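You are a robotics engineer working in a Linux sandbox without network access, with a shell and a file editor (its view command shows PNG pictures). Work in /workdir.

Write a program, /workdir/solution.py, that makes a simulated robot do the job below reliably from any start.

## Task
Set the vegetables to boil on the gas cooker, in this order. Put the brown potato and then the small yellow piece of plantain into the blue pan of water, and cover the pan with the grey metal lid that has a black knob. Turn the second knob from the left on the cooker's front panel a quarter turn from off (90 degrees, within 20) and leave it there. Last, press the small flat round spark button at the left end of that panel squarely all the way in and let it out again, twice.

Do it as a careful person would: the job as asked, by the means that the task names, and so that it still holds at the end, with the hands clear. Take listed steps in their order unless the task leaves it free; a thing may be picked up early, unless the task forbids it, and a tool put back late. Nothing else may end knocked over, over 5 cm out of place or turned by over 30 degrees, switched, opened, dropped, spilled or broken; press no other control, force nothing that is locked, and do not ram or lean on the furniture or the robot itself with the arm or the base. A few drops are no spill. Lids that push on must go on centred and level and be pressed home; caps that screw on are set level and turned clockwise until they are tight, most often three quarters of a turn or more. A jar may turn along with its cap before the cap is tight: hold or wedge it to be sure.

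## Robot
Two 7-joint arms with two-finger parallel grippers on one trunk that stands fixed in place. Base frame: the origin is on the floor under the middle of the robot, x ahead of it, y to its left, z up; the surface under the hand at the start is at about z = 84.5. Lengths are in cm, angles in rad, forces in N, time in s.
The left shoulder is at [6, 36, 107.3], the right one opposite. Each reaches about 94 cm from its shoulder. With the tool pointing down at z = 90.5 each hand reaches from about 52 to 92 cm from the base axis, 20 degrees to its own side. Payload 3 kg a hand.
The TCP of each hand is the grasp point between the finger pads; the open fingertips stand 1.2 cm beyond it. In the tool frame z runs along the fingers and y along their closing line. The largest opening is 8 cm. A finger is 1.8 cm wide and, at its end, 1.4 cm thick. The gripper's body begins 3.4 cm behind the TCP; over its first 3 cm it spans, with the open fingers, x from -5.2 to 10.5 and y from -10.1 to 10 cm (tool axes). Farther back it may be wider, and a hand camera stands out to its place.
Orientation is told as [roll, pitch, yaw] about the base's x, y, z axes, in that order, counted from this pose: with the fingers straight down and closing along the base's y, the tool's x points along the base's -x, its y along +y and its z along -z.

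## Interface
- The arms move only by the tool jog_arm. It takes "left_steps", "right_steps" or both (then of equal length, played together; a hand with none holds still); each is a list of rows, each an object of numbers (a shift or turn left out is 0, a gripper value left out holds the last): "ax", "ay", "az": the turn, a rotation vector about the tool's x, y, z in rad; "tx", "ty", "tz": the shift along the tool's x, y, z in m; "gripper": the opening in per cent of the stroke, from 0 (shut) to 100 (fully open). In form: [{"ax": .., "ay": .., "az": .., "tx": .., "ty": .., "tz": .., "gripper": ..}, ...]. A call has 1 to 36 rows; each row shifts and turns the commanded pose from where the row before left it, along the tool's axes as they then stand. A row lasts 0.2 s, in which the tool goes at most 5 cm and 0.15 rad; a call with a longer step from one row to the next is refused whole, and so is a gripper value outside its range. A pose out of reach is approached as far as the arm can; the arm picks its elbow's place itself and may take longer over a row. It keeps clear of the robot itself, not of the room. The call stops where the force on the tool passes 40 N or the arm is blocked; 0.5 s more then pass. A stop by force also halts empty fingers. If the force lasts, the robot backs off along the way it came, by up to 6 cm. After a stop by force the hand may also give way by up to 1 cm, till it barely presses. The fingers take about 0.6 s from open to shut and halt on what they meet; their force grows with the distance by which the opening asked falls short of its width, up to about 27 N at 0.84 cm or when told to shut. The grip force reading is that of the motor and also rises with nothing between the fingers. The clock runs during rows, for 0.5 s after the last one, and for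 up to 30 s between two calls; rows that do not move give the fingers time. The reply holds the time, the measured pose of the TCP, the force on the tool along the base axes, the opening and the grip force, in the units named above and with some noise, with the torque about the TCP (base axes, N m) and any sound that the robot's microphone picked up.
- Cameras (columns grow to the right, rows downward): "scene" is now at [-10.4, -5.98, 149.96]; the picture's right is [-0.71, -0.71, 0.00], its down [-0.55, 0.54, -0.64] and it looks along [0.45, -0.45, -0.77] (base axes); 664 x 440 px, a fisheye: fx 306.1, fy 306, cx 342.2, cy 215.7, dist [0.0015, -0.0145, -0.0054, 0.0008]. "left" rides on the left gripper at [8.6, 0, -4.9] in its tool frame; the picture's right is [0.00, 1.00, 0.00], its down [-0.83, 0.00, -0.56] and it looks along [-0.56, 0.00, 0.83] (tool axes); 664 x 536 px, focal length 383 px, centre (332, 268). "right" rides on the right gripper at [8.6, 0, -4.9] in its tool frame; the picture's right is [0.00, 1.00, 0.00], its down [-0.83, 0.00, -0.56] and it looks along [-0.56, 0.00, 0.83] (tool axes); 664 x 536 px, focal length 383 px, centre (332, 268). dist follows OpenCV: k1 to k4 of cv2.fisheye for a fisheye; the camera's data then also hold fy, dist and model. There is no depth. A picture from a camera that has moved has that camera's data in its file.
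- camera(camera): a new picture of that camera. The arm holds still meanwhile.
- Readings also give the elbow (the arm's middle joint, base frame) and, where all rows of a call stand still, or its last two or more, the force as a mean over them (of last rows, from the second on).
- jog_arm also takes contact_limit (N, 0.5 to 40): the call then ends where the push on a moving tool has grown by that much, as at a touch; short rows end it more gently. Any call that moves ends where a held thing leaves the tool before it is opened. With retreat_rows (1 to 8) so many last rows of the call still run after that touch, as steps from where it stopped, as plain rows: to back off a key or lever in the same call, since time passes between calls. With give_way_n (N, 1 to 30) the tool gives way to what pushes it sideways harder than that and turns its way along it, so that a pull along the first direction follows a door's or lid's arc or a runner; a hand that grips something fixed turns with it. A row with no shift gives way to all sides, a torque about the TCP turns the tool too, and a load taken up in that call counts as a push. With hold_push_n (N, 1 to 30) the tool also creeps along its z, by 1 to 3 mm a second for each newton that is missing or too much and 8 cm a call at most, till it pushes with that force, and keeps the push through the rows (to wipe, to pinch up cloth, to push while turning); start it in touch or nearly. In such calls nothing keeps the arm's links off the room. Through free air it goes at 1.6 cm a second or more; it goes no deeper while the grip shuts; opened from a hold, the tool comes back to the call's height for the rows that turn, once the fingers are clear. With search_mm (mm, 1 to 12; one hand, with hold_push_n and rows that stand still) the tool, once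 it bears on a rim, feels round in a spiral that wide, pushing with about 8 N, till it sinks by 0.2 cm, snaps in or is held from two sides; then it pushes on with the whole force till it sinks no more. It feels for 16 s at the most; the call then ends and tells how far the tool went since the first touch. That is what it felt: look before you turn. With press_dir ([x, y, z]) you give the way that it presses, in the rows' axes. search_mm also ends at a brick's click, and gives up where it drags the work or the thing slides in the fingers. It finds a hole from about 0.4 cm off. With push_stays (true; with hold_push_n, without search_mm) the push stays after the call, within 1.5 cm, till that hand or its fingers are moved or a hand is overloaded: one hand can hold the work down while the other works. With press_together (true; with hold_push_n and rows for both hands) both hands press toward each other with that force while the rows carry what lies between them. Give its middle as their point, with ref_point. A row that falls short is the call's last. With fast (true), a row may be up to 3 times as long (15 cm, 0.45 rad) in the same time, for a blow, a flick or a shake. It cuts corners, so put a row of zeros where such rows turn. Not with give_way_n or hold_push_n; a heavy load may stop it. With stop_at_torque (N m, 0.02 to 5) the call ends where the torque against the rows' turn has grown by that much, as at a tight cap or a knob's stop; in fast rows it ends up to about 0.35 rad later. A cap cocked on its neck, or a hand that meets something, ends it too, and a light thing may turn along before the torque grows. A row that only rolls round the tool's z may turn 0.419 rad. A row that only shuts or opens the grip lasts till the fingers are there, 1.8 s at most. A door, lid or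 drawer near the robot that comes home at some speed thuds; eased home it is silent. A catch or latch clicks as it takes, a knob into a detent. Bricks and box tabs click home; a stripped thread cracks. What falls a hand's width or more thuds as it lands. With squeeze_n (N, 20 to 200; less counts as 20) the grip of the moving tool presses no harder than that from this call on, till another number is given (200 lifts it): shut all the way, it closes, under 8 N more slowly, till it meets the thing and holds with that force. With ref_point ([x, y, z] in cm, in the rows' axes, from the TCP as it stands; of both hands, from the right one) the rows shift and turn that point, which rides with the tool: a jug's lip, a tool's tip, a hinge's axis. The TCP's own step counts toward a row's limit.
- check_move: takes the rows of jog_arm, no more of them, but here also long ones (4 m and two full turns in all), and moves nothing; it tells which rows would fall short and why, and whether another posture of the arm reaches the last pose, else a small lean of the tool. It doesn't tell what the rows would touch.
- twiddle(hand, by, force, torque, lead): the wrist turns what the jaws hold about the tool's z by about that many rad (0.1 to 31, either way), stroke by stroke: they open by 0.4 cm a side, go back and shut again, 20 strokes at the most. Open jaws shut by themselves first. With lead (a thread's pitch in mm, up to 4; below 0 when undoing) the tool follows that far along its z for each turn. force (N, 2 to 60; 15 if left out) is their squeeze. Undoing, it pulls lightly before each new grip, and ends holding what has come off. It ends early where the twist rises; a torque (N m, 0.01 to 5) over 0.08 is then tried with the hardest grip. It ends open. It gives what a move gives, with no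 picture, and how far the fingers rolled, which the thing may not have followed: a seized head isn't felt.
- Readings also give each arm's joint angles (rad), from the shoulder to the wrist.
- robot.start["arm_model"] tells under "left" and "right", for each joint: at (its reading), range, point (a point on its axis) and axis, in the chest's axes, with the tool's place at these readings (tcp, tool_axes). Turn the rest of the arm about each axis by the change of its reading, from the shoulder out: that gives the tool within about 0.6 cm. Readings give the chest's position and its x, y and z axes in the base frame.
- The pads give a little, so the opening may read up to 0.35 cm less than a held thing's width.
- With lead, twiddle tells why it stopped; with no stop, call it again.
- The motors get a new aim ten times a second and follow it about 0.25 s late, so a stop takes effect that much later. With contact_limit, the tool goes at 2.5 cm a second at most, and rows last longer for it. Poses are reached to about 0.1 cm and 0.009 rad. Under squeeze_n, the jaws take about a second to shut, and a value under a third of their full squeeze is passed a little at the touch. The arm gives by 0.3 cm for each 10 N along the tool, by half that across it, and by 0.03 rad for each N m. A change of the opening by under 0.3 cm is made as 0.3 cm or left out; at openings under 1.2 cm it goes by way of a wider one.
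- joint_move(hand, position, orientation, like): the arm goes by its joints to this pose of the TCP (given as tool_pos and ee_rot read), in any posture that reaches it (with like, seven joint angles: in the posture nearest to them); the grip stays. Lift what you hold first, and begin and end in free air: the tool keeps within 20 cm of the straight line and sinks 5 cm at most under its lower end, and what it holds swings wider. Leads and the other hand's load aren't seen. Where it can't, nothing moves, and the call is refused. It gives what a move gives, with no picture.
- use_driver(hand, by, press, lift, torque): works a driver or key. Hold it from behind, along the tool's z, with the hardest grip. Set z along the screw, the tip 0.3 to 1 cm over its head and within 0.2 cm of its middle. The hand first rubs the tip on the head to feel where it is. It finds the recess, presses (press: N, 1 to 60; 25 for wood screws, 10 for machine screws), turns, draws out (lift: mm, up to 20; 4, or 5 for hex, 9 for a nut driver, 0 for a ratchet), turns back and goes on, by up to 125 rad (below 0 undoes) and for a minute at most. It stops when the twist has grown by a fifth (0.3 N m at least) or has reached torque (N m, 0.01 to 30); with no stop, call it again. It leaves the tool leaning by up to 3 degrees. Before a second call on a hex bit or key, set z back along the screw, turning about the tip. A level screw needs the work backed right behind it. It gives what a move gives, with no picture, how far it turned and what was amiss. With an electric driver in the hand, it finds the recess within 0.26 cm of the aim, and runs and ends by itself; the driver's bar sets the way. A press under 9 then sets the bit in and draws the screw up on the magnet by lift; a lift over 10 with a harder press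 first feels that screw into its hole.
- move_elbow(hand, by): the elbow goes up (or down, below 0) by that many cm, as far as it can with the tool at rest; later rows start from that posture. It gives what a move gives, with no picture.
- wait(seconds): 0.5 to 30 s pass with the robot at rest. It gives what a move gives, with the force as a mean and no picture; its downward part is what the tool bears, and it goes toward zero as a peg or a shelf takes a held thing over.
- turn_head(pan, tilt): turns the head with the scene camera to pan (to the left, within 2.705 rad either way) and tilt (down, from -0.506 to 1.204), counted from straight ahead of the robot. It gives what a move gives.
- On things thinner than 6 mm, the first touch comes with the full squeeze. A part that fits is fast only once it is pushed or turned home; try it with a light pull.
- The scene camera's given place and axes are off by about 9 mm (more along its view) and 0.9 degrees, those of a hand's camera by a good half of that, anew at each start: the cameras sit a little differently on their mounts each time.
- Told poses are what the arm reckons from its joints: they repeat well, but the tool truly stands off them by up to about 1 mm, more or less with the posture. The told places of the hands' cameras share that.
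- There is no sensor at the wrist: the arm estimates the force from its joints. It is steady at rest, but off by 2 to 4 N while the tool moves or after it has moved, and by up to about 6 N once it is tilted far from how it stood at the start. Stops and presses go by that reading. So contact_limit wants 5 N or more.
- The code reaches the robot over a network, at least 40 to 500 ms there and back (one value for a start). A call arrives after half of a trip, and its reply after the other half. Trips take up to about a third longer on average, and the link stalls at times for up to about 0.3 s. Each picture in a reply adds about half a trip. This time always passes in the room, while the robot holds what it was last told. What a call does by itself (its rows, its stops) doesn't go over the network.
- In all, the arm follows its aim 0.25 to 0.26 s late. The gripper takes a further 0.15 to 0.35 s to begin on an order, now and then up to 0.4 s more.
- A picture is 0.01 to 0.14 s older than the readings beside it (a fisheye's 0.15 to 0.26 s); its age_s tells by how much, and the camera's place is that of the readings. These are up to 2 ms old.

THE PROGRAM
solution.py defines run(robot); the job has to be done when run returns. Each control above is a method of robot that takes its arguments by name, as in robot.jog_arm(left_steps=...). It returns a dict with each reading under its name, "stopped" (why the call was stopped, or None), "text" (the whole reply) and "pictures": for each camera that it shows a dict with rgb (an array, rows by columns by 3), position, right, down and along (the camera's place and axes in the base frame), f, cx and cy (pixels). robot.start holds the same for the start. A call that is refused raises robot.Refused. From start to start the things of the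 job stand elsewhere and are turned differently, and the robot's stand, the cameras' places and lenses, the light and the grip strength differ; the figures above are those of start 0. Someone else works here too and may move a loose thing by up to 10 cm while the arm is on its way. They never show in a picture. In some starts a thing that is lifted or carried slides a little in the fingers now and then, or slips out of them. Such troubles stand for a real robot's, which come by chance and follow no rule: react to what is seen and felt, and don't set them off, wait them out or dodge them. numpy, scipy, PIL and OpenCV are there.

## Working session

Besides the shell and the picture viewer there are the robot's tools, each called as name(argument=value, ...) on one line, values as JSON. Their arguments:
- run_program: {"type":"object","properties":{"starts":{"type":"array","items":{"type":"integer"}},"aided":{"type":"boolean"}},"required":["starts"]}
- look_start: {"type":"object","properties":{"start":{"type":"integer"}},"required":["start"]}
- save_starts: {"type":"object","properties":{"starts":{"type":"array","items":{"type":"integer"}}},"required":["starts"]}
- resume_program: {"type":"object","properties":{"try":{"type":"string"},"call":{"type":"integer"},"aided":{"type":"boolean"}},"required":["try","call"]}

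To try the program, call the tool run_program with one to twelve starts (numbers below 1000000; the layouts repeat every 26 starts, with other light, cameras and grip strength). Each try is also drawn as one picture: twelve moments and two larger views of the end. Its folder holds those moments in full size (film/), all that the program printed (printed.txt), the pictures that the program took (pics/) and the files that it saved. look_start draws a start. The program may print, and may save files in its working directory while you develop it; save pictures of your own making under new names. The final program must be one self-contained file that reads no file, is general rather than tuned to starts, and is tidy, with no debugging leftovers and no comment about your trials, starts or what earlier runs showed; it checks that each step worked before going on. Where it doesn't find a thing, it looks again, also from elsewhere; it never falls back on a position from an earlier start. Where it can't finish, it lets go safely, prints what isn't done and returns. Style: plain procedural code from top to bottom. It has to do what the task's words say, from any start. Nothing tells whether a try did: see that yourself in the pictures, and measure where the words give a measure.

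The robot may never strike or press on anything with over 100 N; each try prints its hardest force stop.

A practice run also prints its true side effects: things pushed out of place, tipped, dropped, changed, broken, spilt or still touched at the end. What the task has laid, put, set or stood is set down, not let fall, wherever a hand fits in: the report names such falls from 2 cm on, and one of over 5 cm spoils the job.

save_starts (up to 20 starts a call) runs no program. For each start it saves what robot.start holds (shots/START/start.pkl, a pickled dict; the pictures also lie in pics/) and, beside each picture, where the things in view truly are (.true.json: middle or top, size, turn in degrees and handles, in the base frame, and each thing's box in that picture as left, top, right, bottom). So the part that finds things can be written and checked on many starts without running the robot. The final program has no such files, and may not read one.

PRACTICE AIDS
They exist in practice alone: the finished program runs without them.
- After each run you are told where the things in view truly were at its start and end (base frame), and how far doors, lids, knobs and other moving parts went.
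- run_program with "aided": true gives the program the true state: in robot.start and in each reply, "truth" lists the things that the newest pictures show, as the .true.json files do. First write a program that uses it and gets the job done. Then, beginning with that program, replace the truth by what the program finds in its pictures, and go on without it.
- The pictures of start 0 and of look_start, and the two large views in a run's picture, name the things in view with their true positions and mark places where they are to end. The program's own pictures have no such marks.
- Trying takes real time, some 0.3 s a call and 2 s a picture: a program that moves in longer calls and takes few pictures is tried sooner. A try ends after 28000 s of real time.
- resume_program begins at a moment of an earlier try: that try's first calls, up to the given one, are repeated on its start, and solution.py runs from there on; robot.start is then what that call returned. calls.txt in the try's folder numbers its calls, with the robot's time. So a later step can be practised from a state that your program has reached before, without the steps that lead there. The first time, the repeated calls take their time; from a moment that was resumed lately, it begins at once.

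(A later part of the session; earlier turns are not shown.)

View /workdir/runs/002_start1/pics/000_scene.png

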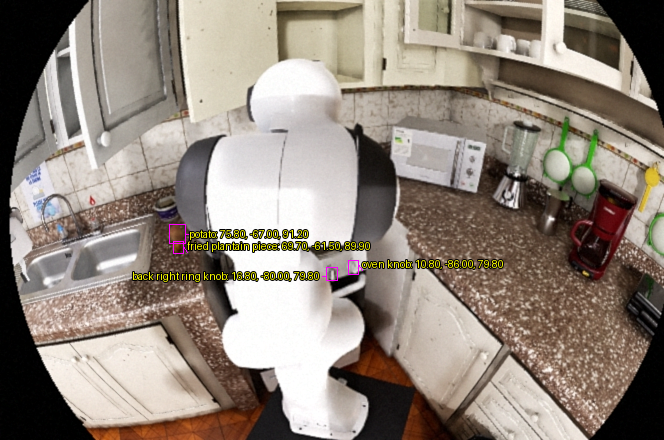

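```bash
cd /workdir; mkdir -p dev view; cat > dev/tab.py <<'E'
import json,pickle,numpy as np,glob
def truth(s):
    T={}
    for c in ('scene','left','right'):
        for t in json.load(open(f'/workdir/shots/{s}/pics/000_{c}.true.json'))['things']:
            T[t['name']]=t
    return T
if __name__=='__main__':
  for s in range(32):
    st=pickle.load(open(f'/workdir/shots/{s}/start.pkl','rb'))
    T=truth(s)
    print('==',s,'L',st['left_tool_pos'],st['left_ee_rot'],'R',st['right_tool_pos'],st['right_ee_rot'],'chest',st['chest position'],'head',st['head pan, tilt'])
    for n,t in T.items():
        print('    ',n,t['centre'],t.get('size',''),t.get('yaw',''),t.get('axis',''),t.get('handles',''),t.get('shut_open',''))
E
python3 dev/tab.py
```

```text
== 0 L [33.07, -5.86, 119.02] [0.0, 0.0, 0.0] R [36.58, -41.7, 125.13] [0.002, 0.0, -0.003] chest [0.0, 0.01, 107.29] head [-0.784, 0.881]
     potato [84.1, -40.8, 91.2] [7.5, 6.0, 5.4] 142.0   
     milk pan [44.3, -57.6, 91.9] [28.4, 13.7, 8.5] -135.0  [[38.2, -63.6, 94.9]] 
     fried plantain piece [63.0, -17.7, 89.9] [3.7, 3.7, 2.8] -49.0   
     pot lid [37.8, -74.6, 89.9] [16.6, 16.6, 4.6] -135.0  [[37.8, -74.6, 91.6]] 
     front left ring knob [31.7, -44.0, 79.8]   [0.69, -0.69, -0.22] [[31.0, -43.3, 80.0]] [0.0, 150.0]
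     spark button [43.1, -33.7, 79.6]   [0.69, -0.69, -0.22] [[42.8, -33.5, 79.7]] [0.0, 0.3]
== 1 L [48.38, -3.25, 127.18] [0.0, 0.0, 0.0] R [19.22, -75.88, 120.01] [0.0, 0.0, -0.002] chest [-0.0, 0.01, 107.28] head [-1.234, 0.571]
     potato [75.8, -67.0, 91.2] [7.5, 6.0, 5.4] 143.0   
     milk pan [40.7, -82.3, 91.9] [28.4, 13.7, 8.5] -135.0  [[34.6, -88.4, 94.9]] 
     fried plantain piece [69.7, -61.5, 89.9] [3.7, 3.7, 2.8] 71.0   
     pot lid [34.3, -99.3, 89.9] [16.6, 16.6, 4.6] -135.0  [[34.3, -99.3, 91.6]] 
     front left ring knob [28.1, -68.7, 79.8]   [0.69, -0.69, -0.22] [[27.4, -68.0, 80.0]] [0.0, 150.0]
     spark button [39.5, -58.5, 79.6]   [0.69, -0.69, -0.22] [[39.3, -58.2, 79.7]] [0.0, 0.3]
     burner cap [29.0, -94.0, 86.3] [6.6, 6.6, 0.5] -135.0   
     front right ring knob [22.5, -74.4, 79.8]   [0.69, -0.69, -0.22] [[21.8, -73.7, 80.0]] [0.0, 150.0]
     back right ring knob [16.8, -80.0, 79.8]   [0.69, -0.69, -0.22] [[16.1, -79.3, 80.0]] [0.0, 150.0]
     oven knob [10.8, -86.0, 79.8]   [0.69, -0.69, -0.22] [[10.1, -85.4, 80.0]] [0.0, 190.0]
     back left ring knob [33.8, -63.1, 79.8]   [0.69, -0.69, -0.22] [[33.1, -62.4, 80.0]] [0.0, 150.0]
== 2 L [45.16, 17.67, 126.27] [0.0, 0.0, -0.002] R [62.31, -27.03, 119.38] [0.0, 0.0, 0.0] chest [-0.03, 0.0, 107.28] head [-0.319, 0.976]
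     potato [67.0, 21.5, 91.2] [7.5, 6.0, 5.4] -70.0   
     milk pan [77.0, -9.4, 91.9] [28.4, 13.7, 8.5] -90.0  [[77.0, -18.0, 94.9]] 
     fried plantain piece [76.7, 25.4, 89.9] [3.7, 3.7, 2.8] -135.0   
     pot lid [84.5, -26.0, 89.9] [16.6, 16.6, 4.6] -90.0  [[84.5, -26.0, 91.6]] 
     front left ring knob [58.5, -8.7, 79.8]   [0.98, 0.0, -0.22] [[57.5, -8.7, 80.0]] [0.0, 150.0]
     spark button [59.3, 6.6, 79.6]   [0.98, 0.0, -0.22] [[58.9, 6.6, 79.7]] [0.0, 0.3]
     burner cap [77.0, -26.0, 86.3] [6.6, 6.6, 0.5] -90.0   
     back right ring knob [58.5, -24.7, 79.8]   [0.98, 0.0, -0.22] [[57.5, -24.7, 80.0]] [0.0, 150.0]
     oven knob [58.5, -33.2, 79.8]   [0.98, 0.0, -0.22] [[57.5, -33.2, 80.0]] [0.0, 190.0]
     front right ring knob [58.5, -16.7, 79.8]   [0.98, 0.0, -0.22] [[57.5, -16.7, 80.0]] [0.0, 150.0]
     pan support [88.5, -26.0, 86.1] [22.4, 45.4, 3.2] -90.0   
== 3 L [38.8, 13.53, 127.89] [0.0, 0.0, 0.0] R [59.0, -24.49, 121.26] [0.0, 0.0, 0.0] chest [0.01, -0.0, 107.31] head [-0.314, 0.422]
     potato [91.8, 27.3, 91.2] [7.5, 6.0, 5.4] -35.0   
     milk pan [72.0, -14.4, 91.9] [28.4, 13.7, 8.5] -90.0  [[72.0, -23.0, 94.9]] 
     fried plantain piece [62.9, 20.9, 89.9] [3.7, 3.7, 2.8] -66.0   
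     pot lid [79.5, -31.0, 89.9] [16.6, 16.6, 4.6] -90.0  [[79.5, -31.0, 91.6]] 
     front left ring knob [53.5, -13.7, 79.8]   [0.98, 0.0, -0.22] [[52.5, -13.7, 80.0]] [0.0, 150.0]
     spark button [54.3, 1.6, 79.6]   [0.98, 0.0, -0.22] [[53.9, 1.6, 79.7]] [0.0, 0.3]
     burner cap [72.0, -31.0, 86.3] [6.6, 6.6, 0.5] -90.0   
     front right ring knob [53.5, -21.7, 79.8]   [0.98, 0.0, -0.22] [[52.5, -21.7, 80.0]] [0.0, 150.0]
     back right ring knob [53.5, -29.7, 79.8]   [0.98, 0.0, -0.22] [[52.5, -29.7, 80.0]] [0.0, 150.0]
     pan support [83.5, -31.0, 86.1] [22.4, 45.4, 3.2] -90.0   
     oven knob [53.5, -38.2, 79.8]   [0.98, 0.0, -0.22] [[52.5, -38.2, 80.0]] [0.0, 190.0]
== 4 L [40.82, 59.42, 117.73] [0.0, 0.0, 0.0] R [52.42, -40.37, 118.87] [0.0, 0.002, 0.0] chest [0.02, 0.0, 107.3] head [-0.48, 0.679]
     potato [88.2, 18.0, 91.0] [7.5, 6.0, 5.4] 127.0   
     milk pan [72.0, -24.4, 91.9] [28.4, 13.7, 8.5] -90.0  [[72.0, -33.0, 94.9]] 
     fried plantain piece [67.0, 14.1, 89.9] [3.7, 3.7, 2.8] -70.0   
     pot lid [79.5, -41.0, 89.9] [16.6, 16.6, 4.6] -90.0  [[79.5, -41.0, 91.6]] 
     front left ring knob [53.5, -23.7, 79.8]   [0.98, 0.0, -0.22] [[52.5, -23.7, 80.0]] [0.0, 150.0]
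     spark button [54.3, -8.4, 79.6]   [0.98, 0.0, -0.22] [[53.9, -8.4, 79.7]] [0.0, 0.3]
     burner cap [72.0, -41.0, 86.3] [6.6, 6.6, 0.5] -90.0   
     back right ring knob [53.5, -39.7, 79.8]   [0.98, 0.0, -0.22] [[52.5, -39.7, 80.0]] [0.0, 150.0]
     oven knob [53.5, -48.2, 79.8]   [0.98, 0.0, -0.22] [[52.5, -48.2, 80.0]] [0.0, 190.0]
     front right ring knob [53.5, -31.7, 79.8]   [0.98, 0.0, -0.22] [[52.5, -31.7, 80.0]] [0.0, 150.0]
     pan support [83.5, -41.0, 86.1] [22.4, 45.4, 3.2] -90.0   
== 5 L [31.62, 11.41, 125.22] [0.0, 0.0, 0.0] R [44.62, -28.69, 118.44] [0.002, 0.0, 0.0] chest [0.01, -0.01, 107.32] head [0.122, 0.724]
     potato [59.9, 25.3, 91.2] [7.5, 6.0, 5.4] -8.0   
     milk pan [67.0, -19.4, 91.9] [28.4, 13.7, 8.5] -90.0  [[67.0, -28.0, 94.9]] 
     fried plantain piece [72.7, 9.9, 89.9] [3.7, 3.7, 2.8] 122.0   
     pot lid [74.5, -36.0, 89.9] [16.6, 16.6, 4.6] -90.0  [[74.5, -36.0, 91.6]] 
     front left ring knob [48.5, -18.7, 79.8]   [0.98, 0.0, -0.22] [[47.5, -18.7, 80.0]] [0.0, 150.0]
     spark button [49.3, -3.4, 79.6]   [0.98, 0.0, -0.22] [[48.9, -3.4, 79.7]] [0.0, 0.3]
     front right ring knob [48.5, -26.7, 79.8]   [0.98, 0.0, -0.22] [[47.5, -26.7, 80.0]] [0.0, 150.0]
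     back right ring knob [48.5, -34.7, 79.8]   [0.98, 0.0, -0.22] [[47.5, -34.7, 80.0]] [0.0, 150.0]
     burner cap [67.0, -36.0, 86.3] [6.6, 6.6, 0.5] -90.0   
     oven knob [48.5, -43.2, 79.8]   [0.98, 0.0, -0.22] [[47.5, -43.2, 80.0]] [0.0, 190.0]
     back left ring knob [48.5, -10.7, 79.8]   [0.98, 0.0, -0.22] [[47.5, -10.7, 80.0]] [0.0, 150.0]
== 6 L [36.61, 18.59, 122.16] [0.0, 0.0, 0.0] R [54.95, -27.99, 124.77] [0.002, -0.002, -0.002] chest [-0.01, -0.01, 107.28] head [0.169, 0.845]
     potato [60.1, 30.1, 91.2] [7.5, 6.0, 5.4] -32.0   
     milk pan [72.0, -14.4, 91.9] [28.4, 13.7, 8.5] -90.0  [[72.0, -23.0, 94.9]] 
     fried plantain piece [63.7, 20.8, 89.9] [3.7, 3.7, 2.8] 45.0   
     pot lid [79.5, -31.0, 89.9] [16.6, 16.6, 4.6] -90.0  [[79.5, -31.0, 91.6]] 
     front left ring knob [53.5, -13.7, 79.8]   [0.98, 0.0, -0.22] [[52.5, -13.7, 80.0]] [0.0, 150.0]
     spark button [54.3, 1.6, 79.6]   [0.98, 0.0, -0.22] [[53.9, 1.6, 79.7]] [0.0, 0.3]
     burner cap [72.0, -31.0, 86.3] [6.6, 6.6, 0.5] -90.0   
== 7 L [35.28, 20.95, 127.3] [0.0, 0.0, 0.0] R [63.08, -23.31, 122.53] [0.0, 0.0, 0.0] chest [-0.01, 0.0, 107.31] head [-0.356, 0.967]
     potato [57.2, 23.0, 91.2] [7.5, 6.0, 5.4] -125.0   
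     milk pan [72.0, -9.4, 91.9] [28.4, 13.7, 8.5] -90.0  [[72.0, -18.0, 94.9]] 
     fried plantain piece [65.0, 31.8, 89.9] [3.7, 3.7, 2.8] -109.0   
     pot lid [79.5, -26.0, 89.9] [16.6, 16.6, 4.6] -90.0  [[79.5, -26.0, 91.6]] 
     front left ring knob [53.5, -8.7, 79.8]   [0.98, 0.0, -0.22] [[52.5, -8.7, 80.0]] [0.0, 150.0]
     spark button [54.3, 6.6, 79.6]   [0.98, 0.0, -0.22] [[53.9, 6.6, 79.7]] [0.0, 0.3]
     burner cap [72.0, -26.0, 86.3] [6.6, 6.6, 0.5] -90.0   
     pan support [83.5, -26.0, 86.1] [22.4, 45.4, 3.2] -90.0   
     back right ring knob [53.5, -24.7, 79.8]   [0.98, 0.0, -0.22] [[52.5, -24.7, 80.0]] [0.0, 150.0]
     front right ring knob [53.5, -16.7, 79.8]   [0.98, 0.0, -0.22] [[52.5, -16.7, 80.0]] [0.0, 150.0]
     oven knob [53.5, -33.2, 79.8]   [0.98, 0.0, -0.22] [[52.5, -33.2, 80.0]] [0.0, 190.0]
== 8 L [40.24, 27.1, 120.34] [0.0, 0.0, -0.002] R [45.33, -17.21, 126.8] [0.0, 0.0, 0.0] chest [0.01, 0.01, 107.31] head [0.175, 0.487]
     potato [90.7, 31.8, 91.2] [7.5, 6.0, 5.4] 135.0   
     milk pan [72.0, -4.4, 91.9] [28.4, 13.7, 8.5] -90.0  [[72.0, -13.0, 94.9]] 
     fried plantain piece [69.5, 29.2, 89.9] [3.7, 3.7, 2.8] 126.0   
     pot lid [79.5, -21.0, 89.9] [16.6, 16.6, 4.6] -90.0  [[79.5, -21.0, 91.6]] 
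     front left ring knob [53.5, -3.7, 79.8]   [0.98, 0.0, -0.22] [[52.5, -3.7, 80.0]] [0.0, 150.0]
     spark button [54.3, 11.6, 79.6]   [0.98, 0.0, -0.22] [[53.9, 11.6, 79.7]] [0.0, 0.3]
== 9 L [38.98, 61.97, 120.61] [0.0, 0.0, 0.0] R [55.5, -34.85, 127.8] [0.0, 0.0, 0.0] chest [-0.0, 0.0, 107.3] head [-0.225, 1.075]
     potato [89.4, 19.6, 91.2] [7.5, 6.0, 5.4] 153.0   
     milk pan [77.0, -19.4, 91.9] [28.4, 13.7, 8.5] -90.0  [[77.0, -28.0, 94.9]] 
     fried plantain piece [72.3, 20.5, 89.9] [3.7, 3.7, 2.8] -72.0   
     pot lid [84.5, -36.0, 89.9] [16.6, 16.6, 4.6] -90.0  [[84.5, -36.0, 91.6]] 
     front left ring knob [58.5, -18.7, 79.8]   [0.98, 0.0, -0.22] [[57.5, -18.7, 80.0]] [0.0, 150.0]
     spark button [59.3, -3.4, 79.6]   [0.98, 0.0, -0.22] [[58.9, -3.4, 79.7]] [0.0, 0.3]
== 10 L [47.92, -7.7, 122.34] [-0.002, -0.002, 0.0] R [38.14, -47.61, 126.75] [0.002, 0.0, 0.0] chest [0.0, -0.0, 107.3] head [-0.229, 0.552]
     potato [61.5, -20.0, 91.2] [7.5, 6.0, 5.4] 50.0   
     milk pan [47.8, -54.0, 91.9] [28.4, 13.7, 8.5] -135.0  [[41.7, -60.1, 94.9]] 
     fried plantain piece [82.7, -39.9, 89.9] [3.7, 3.7, 2.8] -54.0   
     pot lid [41.4, -71.1, 89.9] [16.6, 16.6, 4.6] -135.0  [[41.4, -71.1, 91.6]] 
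     front left ring knob [35.2, -40.4, 79.8]   [0.69, -0.69, -0.22] [[34.5, -39.7, 80.0]] [0.0, 150.0]
     spark button [46.6, -30.2, 79.6]   [0.69, -0.69, -0.22] [[46.3, -29.9, 79.7]] [0.0, 0.3]
     burner cap [36.1, -65.8, 86.3] [6.6, 6.6, 0.5] -135.0   
     corner cupboard left door [49.9, -50.0, 169.7]   [0.0, 0.0, -1.0] [[54.9, -36.2, 141.2]] [0.0, 146.0]
== 11 L [32.69, 68.4, 118.67] [0.0, 0.0, 0.0] R [50.68, -17.33, 125.45] [0.0, 0.0, 0.0] chest [0.01, -0.02, 107.31] head [0.192, 0.424]
     potato [82.3, 35.3, 91.2] [7.5, 6.0, 5.4] -49.0   
     milk pan [77.0, -4.4, 91.9] [28.4, 13.7, 8.5] -90.0  [[77.0, -13.0, 94.9]] 
     fried plantain piece [63.8, 33.6, 89.9] [3.7, 3.7, 2.8] 154.0   
     pot lid [84.5, -21.0, 89.9] [16.6, 16.6, 4.6] -90.0  [[84.5, -21.0, 91.6]] 
     front left ring knob [58.5, -3.7, 79.8]   [0.98, 0.0, -0.22] [[57.5, -3.7, 80.0]] [0.0, 150.0]
     spark button [59.3, 11.6, 79.6]   [0.98, 0.0, -0.22] [[58.9, 11.6, 79.7]] [0.0, 0.3]
== 12 L [40.57, 6.28, 122.53] [0.0, 0.0, 0.0] R [58.38, -29.01, 120.35] [0.0, 0.0, 0.004] chest [0.01, 0.0, 107.3] head [-0.19, 0.777]
     potato [56.8, 17.8, 91.2] [7.5, 6.0, 5.4] 0.0   
     milk pan [72.0, -24.4, 91.9] [28.4, 13.7, 8.5] -90.0  [[72.0, -33.0, 94.9]] 
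     fried plantain piece [90.3, 17.0, 89.9] [3.7, 3.7, 2.8] 174.0   
     pot lid [79.5, -41.0, 89.9] [16.6, 16.6, 4.6] -90.0  [[79.5, -41.0, 91.6]] 
     front left ring knob [53.5, -23.7, 79.8]   [0.98, 0.0, -0.22] [[52.5, -23.7, 80.0]] [0.0, 150.0]
     spark button [54.3, -8.4, 79.6]   [0.98, 0.0, -0.22] [[53.9, -8.4, 79.7]] [0.0, 0.3]
     burner cap [72.0, -41.0, 86.3] [6.6, 6.6, 0.5] -90.0   
     front right ring knob [53.5, -31.7, 79.8]   [0.98, 0.0, -0.22] [[52.5, -31.7, 80.0]] [0.0, 150.0]
     back right ring knob [53.5, -39.7, 79.8]   [0.98, 0.0, -0.22] [[52.5, -39.7, 80.0]] [0.0, 150.0]
     back left ring knob [53.5, -15.7, 79.8]   [0.98, 0.0, -0.22] [[52.5, -15.7, 80.0]] [0.0, 150.0]
     pan support [83.5, -41.0, 86.1] [22.4, 45.4, 3.2] -90.0   
== 13 L [40.93, -3.41, 127.11] [0.0, 0.0, 0.0] R [39.55, -55.49, 117.7] [0.0, 0.0, 0.0] chest [-0.0, -0.0, 107.29] head [-0.005, 0.377]
     potato [96.0, -11.4, 91.2] [7.5, 6.0, 5.4] 5.0   
     milk pan [77.0, -49.4, 91.9] [28.4, 13.7, 8.5] -90.0  [[77.0, -58.0, 94.9]] 
     fried plantain piece [71.1, -18.8, 89.9] [3.7, 3.7, 2.8] -82.0   
     pot lid [84.5, -66.0, 89.9] [16.6, 16.6, 4.6] -90.0  [[84.5, -66.0, 91.6]] 
     front left ring knob [58.5, -48.7, 79.8]   [0.98, 0.0, -0.22] [[57.5, -48.7, 80.0]] [0.0, 150.0]
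     spark button [59.3, -33.4, 79.6]   [0.98, 0.0, -0.22] [[58.9, -33.4, 79.7]] [0.0, 0.3]
     front right ring knob [58.5, -56.7, 79.8]   [0.98, 0.0, -0.22] [[57.5, -56.7, 80.0]] [0.0, 150.0]
     back right ring knob [58.5, -64.7, 79.8]   [0.98, 0.0, -0.22] [[57.5, -64.7, 80.0]] [0.0, 150.0]
     back left ring knob [58.5, -40.7, 79.8]   [0.98, 0.0, -0.22] [[57.5, -40.7, 80.0]] [0.0, 150.0]
== 14 L [40.93, 25.96, 122.88] [0.0, 0.002, 0.0] R [54.32, -10.29, 124.53] [0.0, 0.0, 0.0] chest [-0.01, -0.0, 107.3] head [0.34, 0.99]
     potato [90.6, 33.4, 91.2] [7.5, 6.0, 5.4] -57.0   
     milk pan [77.0, -4.4, 91.9] [28.4, 13.7, 8.5] -90.0  [[77.0, -13.0, 94.9]] 
     fried plantain piece [68.0, 39.0, 89.9] [3.7, 3.7, 2.8] 35.0   
     pot lid [84.5, -21.0, 89.9] [16.6, 16.6, 4.6] -90.0  [[84.5, -21.0, 91.6]] 
     front left ring knob [58.5, -3.7, 79.8]   [0.98, 0.0, -0.22] [[57.5, -3.7, 80.0]] [0.0, 150.0]
     spark button [59.3, 11.6, 79.6]   [0.98, 0.0, -0.22] [[58.9, 11.6, 79.7]] [0.0, 0.3]
     front right ring knob [58.5, -11.7, 79.8]   [0.98, 0.0, -0.22] [[57.5, -11.7, 80.0]] [0.0, 150.0]
== 15 L [37.29, 17.21, 123.2] [0.0, 0.0, 0.0] R [54.9, -22.11, 127.1] [0.0, 0.0, 0.0] chest [0.01, 0.01, 107.31] head [0.014, 0.546]
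     potato [71.1, 16.3, 91.2] [7.5, 6.0, 5.4] 42.0   
     milk pan [72.0, -14.4, 91.9] [28.4, 13.7, 8.5] -90.0  [[72.0, -23.0, 94.9]] 
     fried plantain piece [90.1, 23.8, 89.9] [3.7, 3.7, 2.8] 175.0   
     pot lid [79.5, -31.0, 89.9] [16.6, 16.6, 4.6] -90.0  [[79.5, -31.0, 91.6]] 
     front left ring knob [53.5, -13.7, 79.8]   [0.98, 0.0, -0.22] [[52.5, -13.7, 80.0]] [0.0, 150.0]
     spark button [54.3, 1.6, 79.6]   [0.98, 0.0, -0.22] [[53.9, 1.6, 79.7]] [0.0, 0.3]
== 16 L [36.92, 64.39, 119.33] [0.0, -0.002, 0.0] R [47.97, -25.67, 118.8] [0.0, 0.0, 0.0] chest [0.01, -0.0, 107.29] head [-0.141, 0.81]
     potato [95.9, 27.9, 91.2] [7.5, 6.0, 5.4] -65.0   
     milk pan [82.0, -14.4, 91.9] [28.4, 13.7, 8.5] -90.0  [[82.0, -23.0, 94.9]] 
     fried plantain piece [74.7, 24.4, 89.9] [3.7, 3.7, 2.8] 6.0   
     pot lid [89.5, -31.0, 89.9] [16.6, 16.6, 4.6] -90.0  [[89.5, -31.0, 91.6]] 
     front left ring knob [63.5, -13.7, 79.8]   [0.98, 0.0, -0.22] [[62.5, -13.7, 80.0]] [0.0, 150.0]
     spark button [64.3, 1.6, 79.6]   [0.98, 0.0, -0.22] [[63.9, 1.6, 79.7]] [0.0, 0.3]
     back right ring knob [63.5, -29.7, 79.8]   [0.98, 0.0, -0.22] [[62.5, -29.7, 80.0]] [0.0, 150.0]
     front right ring knob [63.5, -21.7, 79.8]   [0.98, 0.0, -0.22] [[62.5, -21.7, 80.0]] [0.0, 150.0]
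     oven knob [63.5, -38.2, 79.8]   [0.98, 0.0, -0.22] [[62.5, -38.2, 80.0]] [0.0, 190.0]
== 17 L [37.77, 16.27, 127.38] [0.002, 0.0, 0.002] R [53.76, -27.9, 120.11] [0.0, 0.0, 0.0] chest [-0.02, 0.0, 107.3] head [0.148, 0.586]
     potato [83.0, 17.3, 91.2] [7.5, 6.0, 5.4] 9.0   
     milk pan [72.0, -14.4, 91.9] [28.4, 13.7, 8.5] -90.0  [[72.0, -23.0, 94.9]] 
     fried plantain piece [59.9, 31.1, 89.9] [3.7, 3.7, 2.8] 101.0   
     pot lid [79.5, -31.0, 89.9] [16.6, 16.6, 4.6] -90.0  [[79.5, -31.0, 91.6]] 
     front left ring knob [53.5, -13.7, 79.8]   [0.98, 0.0, -0.22] [[52.5, -13.7, 80.0]] [0.0, 150.0]
     spark button [54.3, 1.6, 79.6]   [0.98, 0.0, -0.22] [[53.9, 1.6, 79.7]] [0.0, 0.3]
     burner cap [72.0, -31.0, 86.3] [6.6, 6.6, 0.5] -90.0   
     back right ring knob [53.5, -29.7, 79.8]   [0.98, 0.0, -0.22] [[52.5, -29.7, 80.0]] [0.0, 150.0]
     front right ring knob [53.5, -21.7, 79.8]   [0.98, 0.0, -0.22] [[52.5, -21.7, 80.0]] [0.0, 150.0]
     oven knob [53.5, -38.2, 79.8]   [0.98, 0.0, -0.22] [[52.5, -38.2, 80.0]] [0.0, 190.0]
     pan support [83.5, -31.0, 86.1] [22.4, 45.4, 3.2] -90.0   
== 18 L [36.51, 18.81, 123.02] [-0.003, 0.002, -0.002] R [52.51, -28.62, 122.86] [0.0, 0.0, 0.002] chest [-0.0, 0.01, 107.3] head [0.168, 0.464]
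     potato [78.1, 25.1, 91.2] [7.5, 6.0, 5.4] -21.0   
     milk pan [72.0, -14.4, 91.9] [28.4, 13.7, 8.5] -90.0  [[72.0, -23.0, 94.9]] 
     fried plantain piece [67.5, 26.8, 89.9] [3.7, 3.7, 2.8] -64.0   
     pot lid [79.5, -31.0, 89.9] [16.6, 16.6, 4.6] -90.0  [[79.5, -31.0, 91.6]] 
     front left ring knob [53.5, -13.7, 79.8]   [0.98, 0.0, -0.22] [[52.5, -13.7, 80.0]] [0.0, 150.0]
     spark button [54.3, 1.6, 79.6]   [0.98, 0.0, -0.22] [[53.9, 1.6, 79.7]] [0.0, 0.3]
     burner cap [72.0, -31.0, 86.3] [6.6, 6.6, 0.5] -90.0   
     back right ring knob [53.5, -29.7, 79.8]   [0.98, 0.0, -0.22] [[52.5, -29.7, 80.0]] [0.0, 150.0]
     front right ring knob [53.5, -21.7, 79.8]   [0.98, 0.0, -0.22] [[52.5, -21.7, 80.0]] [0.0, 150.0]
     oven knob [53.5, -38.2, 79.8]   [0.98, 0.0, -0.22] [[52.5, -38.2, 80.0]] [0.0, 190.0]
== 19 L [48.32, -4.13, 128.02] [0.0, 0.0, 0.0] R [37.7, -47.05, 124.16] [0.0, 0.0, 0.002] chest [-0.0, 0.01, 107.3] head [-0.935, 0.529]
     potato [90.8, -42.2, 91.2] [7.5, 6.0, 5.4] -41.0   
     milk pan [47.8, -61.1, 91.9] [28.4, 13.7, 8.5] -135.0  [[41.7, -67.2, 94.9]] 
     fried plantain piece [67.5, -38.5, 89.9] [3.7, 3.7, 2.8] 79.0   
     pot lid [41.4, -78.1, 89.9] [16.6, 16.6, 4.6] -135.0  [[41.4, -78.1, 91.6]] 
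     front left ring knob [35.2, -47.5, 79.8]   [0.69, -0.69, -0.22] [[34.5, -46.8, 80.0]] [0.0, 150.0]
     spark button [46.6, -37.3, 79.6]   [0.69, -0.69, -0.22] [[46.3, -37.0, 79.7]] [0.0, 0.3]
     back left ring knob [40.9, -41.8, 79.8]   [0.69, -0.69, -0.22] [[40.2, -41.2, 80.0]] [0.0, 150.0]
== 20 L [42.67, 23.04, 121.41] [0.0, 0.0, 0.0] R [59.49, -16.55, 123.1] [0.0, 0.0, 0.0] chest [-0.0, -0.01, 107.29] head [0.286, 0.85]
     potato [61.9, 27.0, 91.2] [7.5, 6.0, 5.4] -14.0   
     milk pan [77.0, -9.4, 91.9] [28.4, 13.7, 8.5] -90.0  [[77.0, -18.0, 94.9]] 
     fried plantain piece [93.0, 30.5, 89.9] [3.7, 3.7, 2.8] 40.0   
     pot lid [84.5, -26.0, 89.9] [16.6, 16.6, 4.6] -90.0  [[84.5, -26.0, 91.6]] 
     front left ring knob [58.5, -8.7, 79.8]   [0.98, 0.0, -0.22] [[57.5, -8.7, 80.0]] [0.0, 150.0]
     spark button [59.3, 6.6, 79.6]   [0.98, 0.0, -0.22] [[58.9, 6.6, 79.7]] [0.0, 0.3]
     burner cap [77.0, -26.0, 86.3] [6.6, 6.6, 0.5] -90.0   
     front right ring knob [58.5, -16.7, 79.8]   [0.98, 0.0, -0.22] [[57.5, -16.7, 80.0]] [0.0, 150.0]
     back right ring knob [58.5, -24.7, 79.8]   [0.98, 0.0, -0.22] [[57.5, -24.7, 80.0]] [0.0, 150.0]
== 21 L [36.74, 18.33, 125.08] [0.0, 0.0, 0.0] R [51.28, -20.38, 119.16] [0.0, 0.0, 0.0] chest [0.0, 0.03, 107.3] head [0.103, 0.695]
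     potato [90.0, 20.4, 91.2] [7.5, 6.0, 5.4] 155.0   
     milk pan [72.0, -14.4, 91.9] [28.4, 13.7, 8.5] -90.0  [[72.0, -23.0, 94.9]] 
     fried plantain piece [76.8, 29.9, 89.9] [3.7, 3.7, 2.8] -91.0   
     pot lid [79.5, -31.0, 89.9] [16.6, 16.6, 4.6] -90.0  [[79.5, -31.0, 91.6]] 
     front left ring knob [53.5, -13.7, 79.8]   [0.98, 0.0, -0.22] [[52.5, -13.7, 80.0]] [0.0, 150.0]
     spark button [54.3, 1.6, 79.6]   [0.98, 0.0, -0.22] [[53.9, 1.6, 79.7]] [0.0, 0.3]
     front right ring knob [53.5, -21.7, 79.8]   [0.98, 0.0, -0.22] [[52.5, -21.7, 80.0]] [0.0, 150.0]
     burner cap [72.0, -31.0, 86.3] [6.6, 6.6, 0.5] -90.0   
     back right ring knob [53.5, -29.7, 79.8]   [0.98, 0.0, -0.22] [[52.5, -29.7, 80.0]] [0.0, 150.0]
     back left ring knob [53.5, -5.7, 79.8]   [0.98, 0.0, -0.22] [[52.5, -5.7, 80.0]] [0.0, 150.0]
     oven knob [53.5, -38.2, 79.8]   [0.98, 0.0, -0.22] [[52.5, -38.2, 80.0]] [0.0, 190.0]
== 22 L [39.65, 27.99, 119.41] [0.0, -0.002, 0.0] R [62.09, -13.58, 123.75] [0.0, 0.0, -0.002] chest [0.01, 0.01, 107.3] head [-0.024, 1.101]
     potato [89.3, 34.6, 91.2] [7.5, 6.0, 5.4] 108.0   
     milk pan [72.0, -4.4, 91.9] [28.4, 13.7, 8.5] -90.0  [[72.0, -13.0, 94.9]] 
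     fried plantain piece [69.1, 28.1, 89.9] [3.7, 3.7, 2.8] 139.0   
     pot lid [79.5, -21.0, 89.9] [16.6, 16.6, 4.6] -90.0  [[79.5, -21.0, 91.6]] 
     front left ring knob [53.5, -3.7, 79.8]   [0.98, 0.0, -0.22] [[52.5, -3.7, 80.0]] [0.0, 150.0]
     spark button [54.3, 11.6, 79.6]   [0.98, 0.0, -0.22] [[53.9, 11.6, 79.7]] [0.0, 0.3]
     burner cap [72.0, -21.0, 86.3] [6.6, 6.6, 0.5] -90.0   
     pan support [83.5, -21.0, 86.1] [22.4, 45.4, 3.2] -90.0   
     front right ring knob [53.5, -11.7, 79.8]   [0.98, 0.0, -0.22] [[52.5, -11.7, 80.0]] [0.0, 150.0]
== 23 L [38.78, 13.58, 119.33] [0.0, 0.0, 0.0] R [53.17, -25.54, 124.83] [0.0, 0.0, 0.0] chest [-0.01, 0.0, 107.31] head [-0.159, 0.513]
     potato [71.8, 18.5, 91.2] [7.5, 6.0, 5.4] -70.0   
     milk pan [72.0, -14.4, 91.9] [28.4, 13.7, 8.5] -90.0  [[72.0, -23.0, 94.9]] 
     fried plantain piece [80.3, 14.5, 89.9] [3.7, 3.7, 2.8] -16.0   
     pot lid [79.5, -31.0, 89.9] [16.6, 16.6, 4.6] -90.0  [[79.5, -31.0, 91.6]] 
     front left ring knob [53.5, -13.7, 79.8]   [0.98, 0.0, -0.22] [[52.5, -13.7, 80.0]] [0.0, 150.0]
     spark button [54.3, 1.6, 79.6]   [0.98, 0.0, -0.22] [[53.9, 1.6, 79.7]] [0.0, 0.3]
     burner cap [72.0, -31.0, 86.3] [6.6, 6.6, 0.5] -90.0   
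== 24 L [36.92, 17.87, 125.32] [0.0, 0.002, 0.0] R [65.43, -24.14, 119.46] [0.0, 0.0, 0.0] chest [-0.0, -0.01, 107.31] head [0.08, 0.401]
     potato [60.6, 31.4, 91.2] [7.5, 6.0, 5.4] -29.0   
     milk pan [72.0, -14.4, 91.9] [28.4, 13.7, 8.5] -90.0  [[72.0, -23.0, 94.9]] 
     fried plantain piece [79.2, 25.9, 89.9] [3.7, 3.7, 2.8] -28.0   
     pot lid [79.5, -31.0, 89.9] [16.6, 16.6, 4.6] -90.0  [[79.5, -31.0, 91.6]] 
     front left ring knob [53.5, -13.7, 79.8]   [0.98, 0.0, -0.22] [[52.5, -13.7, 80.0]] [0.0, 150.0]
     spark button [54.3, 1.6, 79.6]   [0.98, 0.0, -0.22] [[53.9, 1.6, 79.7]] [0.0, 0.3]
     burner cap [95.0, -31.0, 86.3] [6.6, 6.6, 0.5] -90.0   
     pan support [83.5, -7.4, 86.1] [22.4, 45.4, 3.2] -90.0   
     front right ring knob [53.5, -21.7, 79.8]   [0.98, 0.0, -0.22] [[52.5, -21.7, 80.0]] [0.0, 150.0]
     back right ring knob [53.5, -29.7, 79.8]   [0.98, 0.0, -0.22] [[52.5, -29.7, 80.0]] [0.0, 150.0]
     oven knob [53.5, -38.2, 79.8]   [0.98, 0.0, -0.22] [[52.5, -38.2, 80.0]] [0.0, 190.0]
== 25 L [43.29, 21.93, 122.57] [0.0, 0.0, 0.0] R [62.89, -17.77, 121.8] [0.0, 0.0, 0.002] chest [-0.03, -0.01, 107.3] head [0.312, 0.616]
     potato [82.1, 28.5, 91.2] [7.5, 6.0, 5.4] 95.0   
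     milk pan [77.0, -4.4, 91.9] [28.4, 13.7, 8.5] -90.0  [[77.0, -13.0, 94.9]] 
     fried plantain piece [64.9, 36.4, 89.9] [3.7, 3.7, 2.8] -49.0   
     pot lid [84.5, -21.0, 89.9] [16.6, 16.6, 4.6] -90.0  [[84.5, -21.0, 91.6]] 
     front left ring knob [58.5, -3.7, 79.8]   [0.98, 0.0, -0.22] [[57.5, -3.7, 80.0]] [0.0, 150.0]
     spark button [59.3, 11.6, 79.6]   [0.98, 0.0, -0.22] [[58.9, 11.6, 79.7]] [0.0, 0.3]
     burner cap [77.0, -21.0, 86.3] [6.6, 6.6, 0.5] -90.0   
     back right ring knob [58.5, -19.7, 79.8]   [0.98, 0.0, -0.22] [[57.5, -19.7, 80.0]] [0.0, 150.0]
     front right ring knob [58.5, -11.7, 79.8]   [0.98, 0.0, -0.22] [[57.5, -11.7, 80.0]] [0.0, 150.0]
     pan support [88.5, -21.0, 86.1] [22.4, 45.4, 3.2] -90.0   
     oven knob [58.5, -28.2, 79.8]   [0.98, 0.0, -0.22] [[57.5, -28.2, 80.0]] [0.0, 190.0]
== 26 L [48.46, -2.49, 127.7] [0.0, 0.0, 0.0] R [38.72, -53.47, 120.07] [0.0, 0.0, 0.002] chest [0.01, -0.01, 107.31] head [-0.34, 0.956]
     potato [84.1, -40.8, 91.2] [7.5, 6.0, 5.4] 142.0   
     milk pan [44.3, -57.6, 91.9] [28.4, 13.7, 8.5] -135.0  [[38.2, -63.6, 94.9]] 
     fried plantain piece [63.0, -17.7, 89.9] [3.7, 3.7, 2.8] -49.0   
     pot lid [37.8, -74.6, 89.9] [16.6, 16.6, 4.6] -135.0  [[37.8, -74.6, 91.6]] 
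     front left ring knob [31.7, -44.0, 79.8]   [0.69, -0.69, -0.22] [[31.0, -43.3, 80.0]] [0.0, 150.0]
     spark button [43.1, -33.7, 79.6]   [0.69, -0.69, -0.22] [[42.8, -33.5, 79.7]] [0.0, 0.3]
     burner cap [32.5, -69.3, 86.3] [6.6, 6.6, 0.5] -135.0   
     pan support [40.7, -77.4, 86.1] [22.4, 45.4, 3.2] -135.0   
     back left ring knob [37.3, -38.3, 79.8]   [0.69, -0.69, -0.22] [[36.6, -37.6, 80.0]] [0.0, 150.0]
== 27 L [48.44, -2.77, 128.09] [0.0, -0.001, 0.0] R [29.17, -38.77, 126.76] [0.0, 0.0, 0.0] chest [-0.01, 0.03, 107.29] head [-0.585, 0.712]
     potato [75.8, -67.0, 91.2] [7.5, 6.0, 5.4] 143.0   
     milk pan [40.7, -82.3, 91.9] [28.4, 13.7, 8.5] -135.0  [[34.7, -88.4, 94.9]] 
     fried plantain piece [69.7, -61.5, 89.9] [3.7, 3.7, 2.8] 71.0   
     pot lid [34.3, -99.3, 89.9] [16.6, 16.6, 4.6] -135.0  [[34.3, -99.3, 91.6]] 
     front left ring knob [28.1, -68.7, 79.8]   [0.69, -0.69, -0.22] [[27.5, -68.0, 80.0]] [0.0, 150.0]
     spark button [39.6, -58.5, 79.6]   [0.69, -0.69, -0.22] [[39.3, -58.2, 79.7]] [0.0, 0.3]
== 28 L [45.78, 16.11, 124.32] [0.0, 0.0, 0.0] R [53.82, -25.44, 123.66] [0.0, 0.0, 0.0] chest [-0.0, 0.01, 107.3] head [0.052, 0.417]
     potato [67.0, 21.5, 91.2] [7.5, 6.0, 5.4] -70.0   
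     milk pan [77.0, -9.4, 91.9] [28.4, 13.7, 8.5] -90.0  [[77.0, -18.0, 94.9]] 
     fried plantain piece [76.7, 25.4, 89.9] [3.7, 3.7, 2.8] -135.0   
     pot lid [84.5, -26.0, 89.9] [16.6, 16.6, 4.6] -90.0  [[84.5, -26.0, 91.6]] 
     front left ring knob [58.5, -8.7, 79.8]   [0.98, 0.0, -0.22] [[57.5, -8.7, 80.0]] [0.0, 150.0]
     spark button [59.3, 6.6, 79.6]   [0.98, 0.0, -0.22] [[58.9, 6.6, 79.7]] [0.0, 0.3]
     burner cap [77.0, -26.0, 86.3] [6.6, 6.6, 0.5] -90.0   
     back right ring knob [58.5, -24.7, 79.8]   [0.98, 0.0, -0.22] [[57.5, -24.7, 80.0]] [0.0, 150.0]
     oven knob [58.5, -33.2, 79.8]   [0.98, 0.0, -0.22] [[57.5, -33.2, 80.0]] [0.0, 190.0]
     front right ring knob [58.5, -16.7, 79.8]   [0.98, 0.0, -0.22] [[57.5, -16.7, 80.0]] [0.0, 150.0]
== 29 L [28.9, 56.6, 120.12] [-0.002, -0.002, -0.002] R [46.89, -22.13, 125.0] [0.0, 0.0, -0.001] chest [-0.0, -0.01, 107.28] head [-0.239, 0.96]
     potato [91.8, 27.3, 91.2] [7.5, 6.0, 5.4] -35.0   
     milk pan [72.0, -14.4, 91.9] [28.4, 13.7, 8.5] -90.0  [[72.0, -23.0, 94.9]] 
     fried plantain piece [62.9, 20.9, 89.9] [3.7, 3.7, 2.8] -66.0   
     pot lid [79.5, -31.0, 89.9] [16.6, 16.6, 4.6] -90.0  [[79.5, -31.0, 91.6]] 
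     front left ring knob [53.5, -13.7, 79.8]   [0.98, 0.0, -0.22] [[52.5, -13.7, 80.0]] [0.0, 150.0]
     spark button [54.3, 1.6, 79.6]   [0.98, 0.0, -0.22] [[53.9, 1.6, 79.7]] [0.0, 0.3]
== 30 L [40.82, 59.48, 117.04] [0.0, 0.0, 0.0] R [46.85, -29.2, 123.32] [0.0, 0.0, 0.0] chest [-0.02, -0.0, 107.31] head [0.178, 0.761]
     potato [88.2, 18.0, 91.0] [7.5, 6.0, 5.4] 127.0   
     milk pan [72.0, -24.4, 91.9] [28.4, 13.7, 8.5] -90.0  [[72.0, -33.0, 94.9]] 
     fried plantain piece [67.0, 14.1, 89.9] [3.7, 3.7, 2.8] -70.0   
     pot lid [79.5, -41.0, 89.9] [16.6, 16.6, 4.6] -90.0  [[79.5, -41.0, 91.6]] 
     front left ring knob [53.5, -23.7, 79.8]   [0.98, 0.0, -0.22] [[52.5, -23.7, 80.0]] [0.0, 150.0]
     spark button [54.3, -8.4, 79.6]   [0.98, 0.0, -0.22] [[53.9, -8.4, 79.7]] [0.0, 0.3]
     front right ring knob [53.5, -31.7, 79.8]   [0.98, 0.0, -0.22] [[52.5, -31.7, 80.0]] [0.0, 150.0]
== 31 L [30.65, 54.43, 118.75] [0.0, 0.0, 0.0] R [47.04, -28.27, 124.08] [0.0, 0.0, 0.0] chest [0.0, -0.01, 107.31] head [-0.016, 0.848]
     potato [59.9, 25.3, 91.2] [7.5, 6.0, 5.4] -8.0   
     milk pan [67.0, -19.4, 91.9] [28.4, 13.7, 8.5] -90.0  [[67.0, -28.0, 94.9]] 
     fried plantain piece [72.7, 9.9, 89.9] [3.7, 3.7, 2.8] 122.0   
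     pot lid [74.5, -36.0, 89.9] [16.6, 16.6, 4.6] -90.0  [[74.5, -36.0, 91.6]] 
     front left ring knob [48.5, -18.7, 79.8]   [0.98, 0.0, -0.22] [[47.5, -18.7, 80.0]] [0.0, 150.0]
     spark button [49.3, -3.4, 79.6]   [0.98, 0.0, -0.22] [[48.9, -3.4, 79.7]] [0.0, 0.3]
     burner cap [67.0, -36.0, 86.3] [6.6, 6.6, 0.5] -90.0   
     front right ring knob [48.5, -26.7, 79.8]   [0.98, 0.0, -0.22] [[47.5, -26.7, 80.0]] [0.0, 150.0]
     back right ring knob [48.5, -34.7, 79.8]   [0.98, 0.0, -0.22] [[47.5, -34.7, 80.0]] [0.0, 150.0]
```

```bash
cd /workdir; cat > dev/sheet.py <<'E'
import sys,cv2,numpy as np
def sheet(files,out,cols=3,w=664,labels=None):
    ims=[]
    for i,f in enumerate(files):
        im=cv2.imread(f) if isinstance(f,str) else f.copy()
        im=cv2.resize(im,(w,int(im.shape[0]*w/im.shape[1])),interpolation=cv2.INTER_AREA)
        lab=labels[i] if labels else (f[-34:] if isinstance(f,str) else str(i))
        cv2.putText(im,lab,(4,16),0,0.5,(0,0,0),3);cv2.putText(im,lab,(4,16),0,0.5,(0,255,255),1)
        ims.append(im)
    h=max(i.shape[0] for i in ims)
    ims=[np.pad(i,((0,h-i.shape[0]),(0,0),(0,0))) for i in ims]
    while len(ims)%cols: ims.append(np.zeros_like(ims[0]))
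    cv2.imwrite(out,np.vstack([np.hstack(ims[i:i+cols]) for i in range(0,len(ims),cols)]))
if __name__=='__main__':
    sheet(sys.argv[4:],sys.argv[1],int(sys.argv[2]),int(sys.argv[3]))
E
python3 dev/sheet.py view/a.png 4 500 shots/{0,1,2,3,4,5,6,7,8,9,10,11,12,13,14,15}/pics/000_scene.png
python3 dev/sheet.py view/b.png 4 500 shots/{0,1,2,3,4,5,6,7,8,9,10,11,12,13,14,15}/pics/000_right.png
```

```text
(no output)
```

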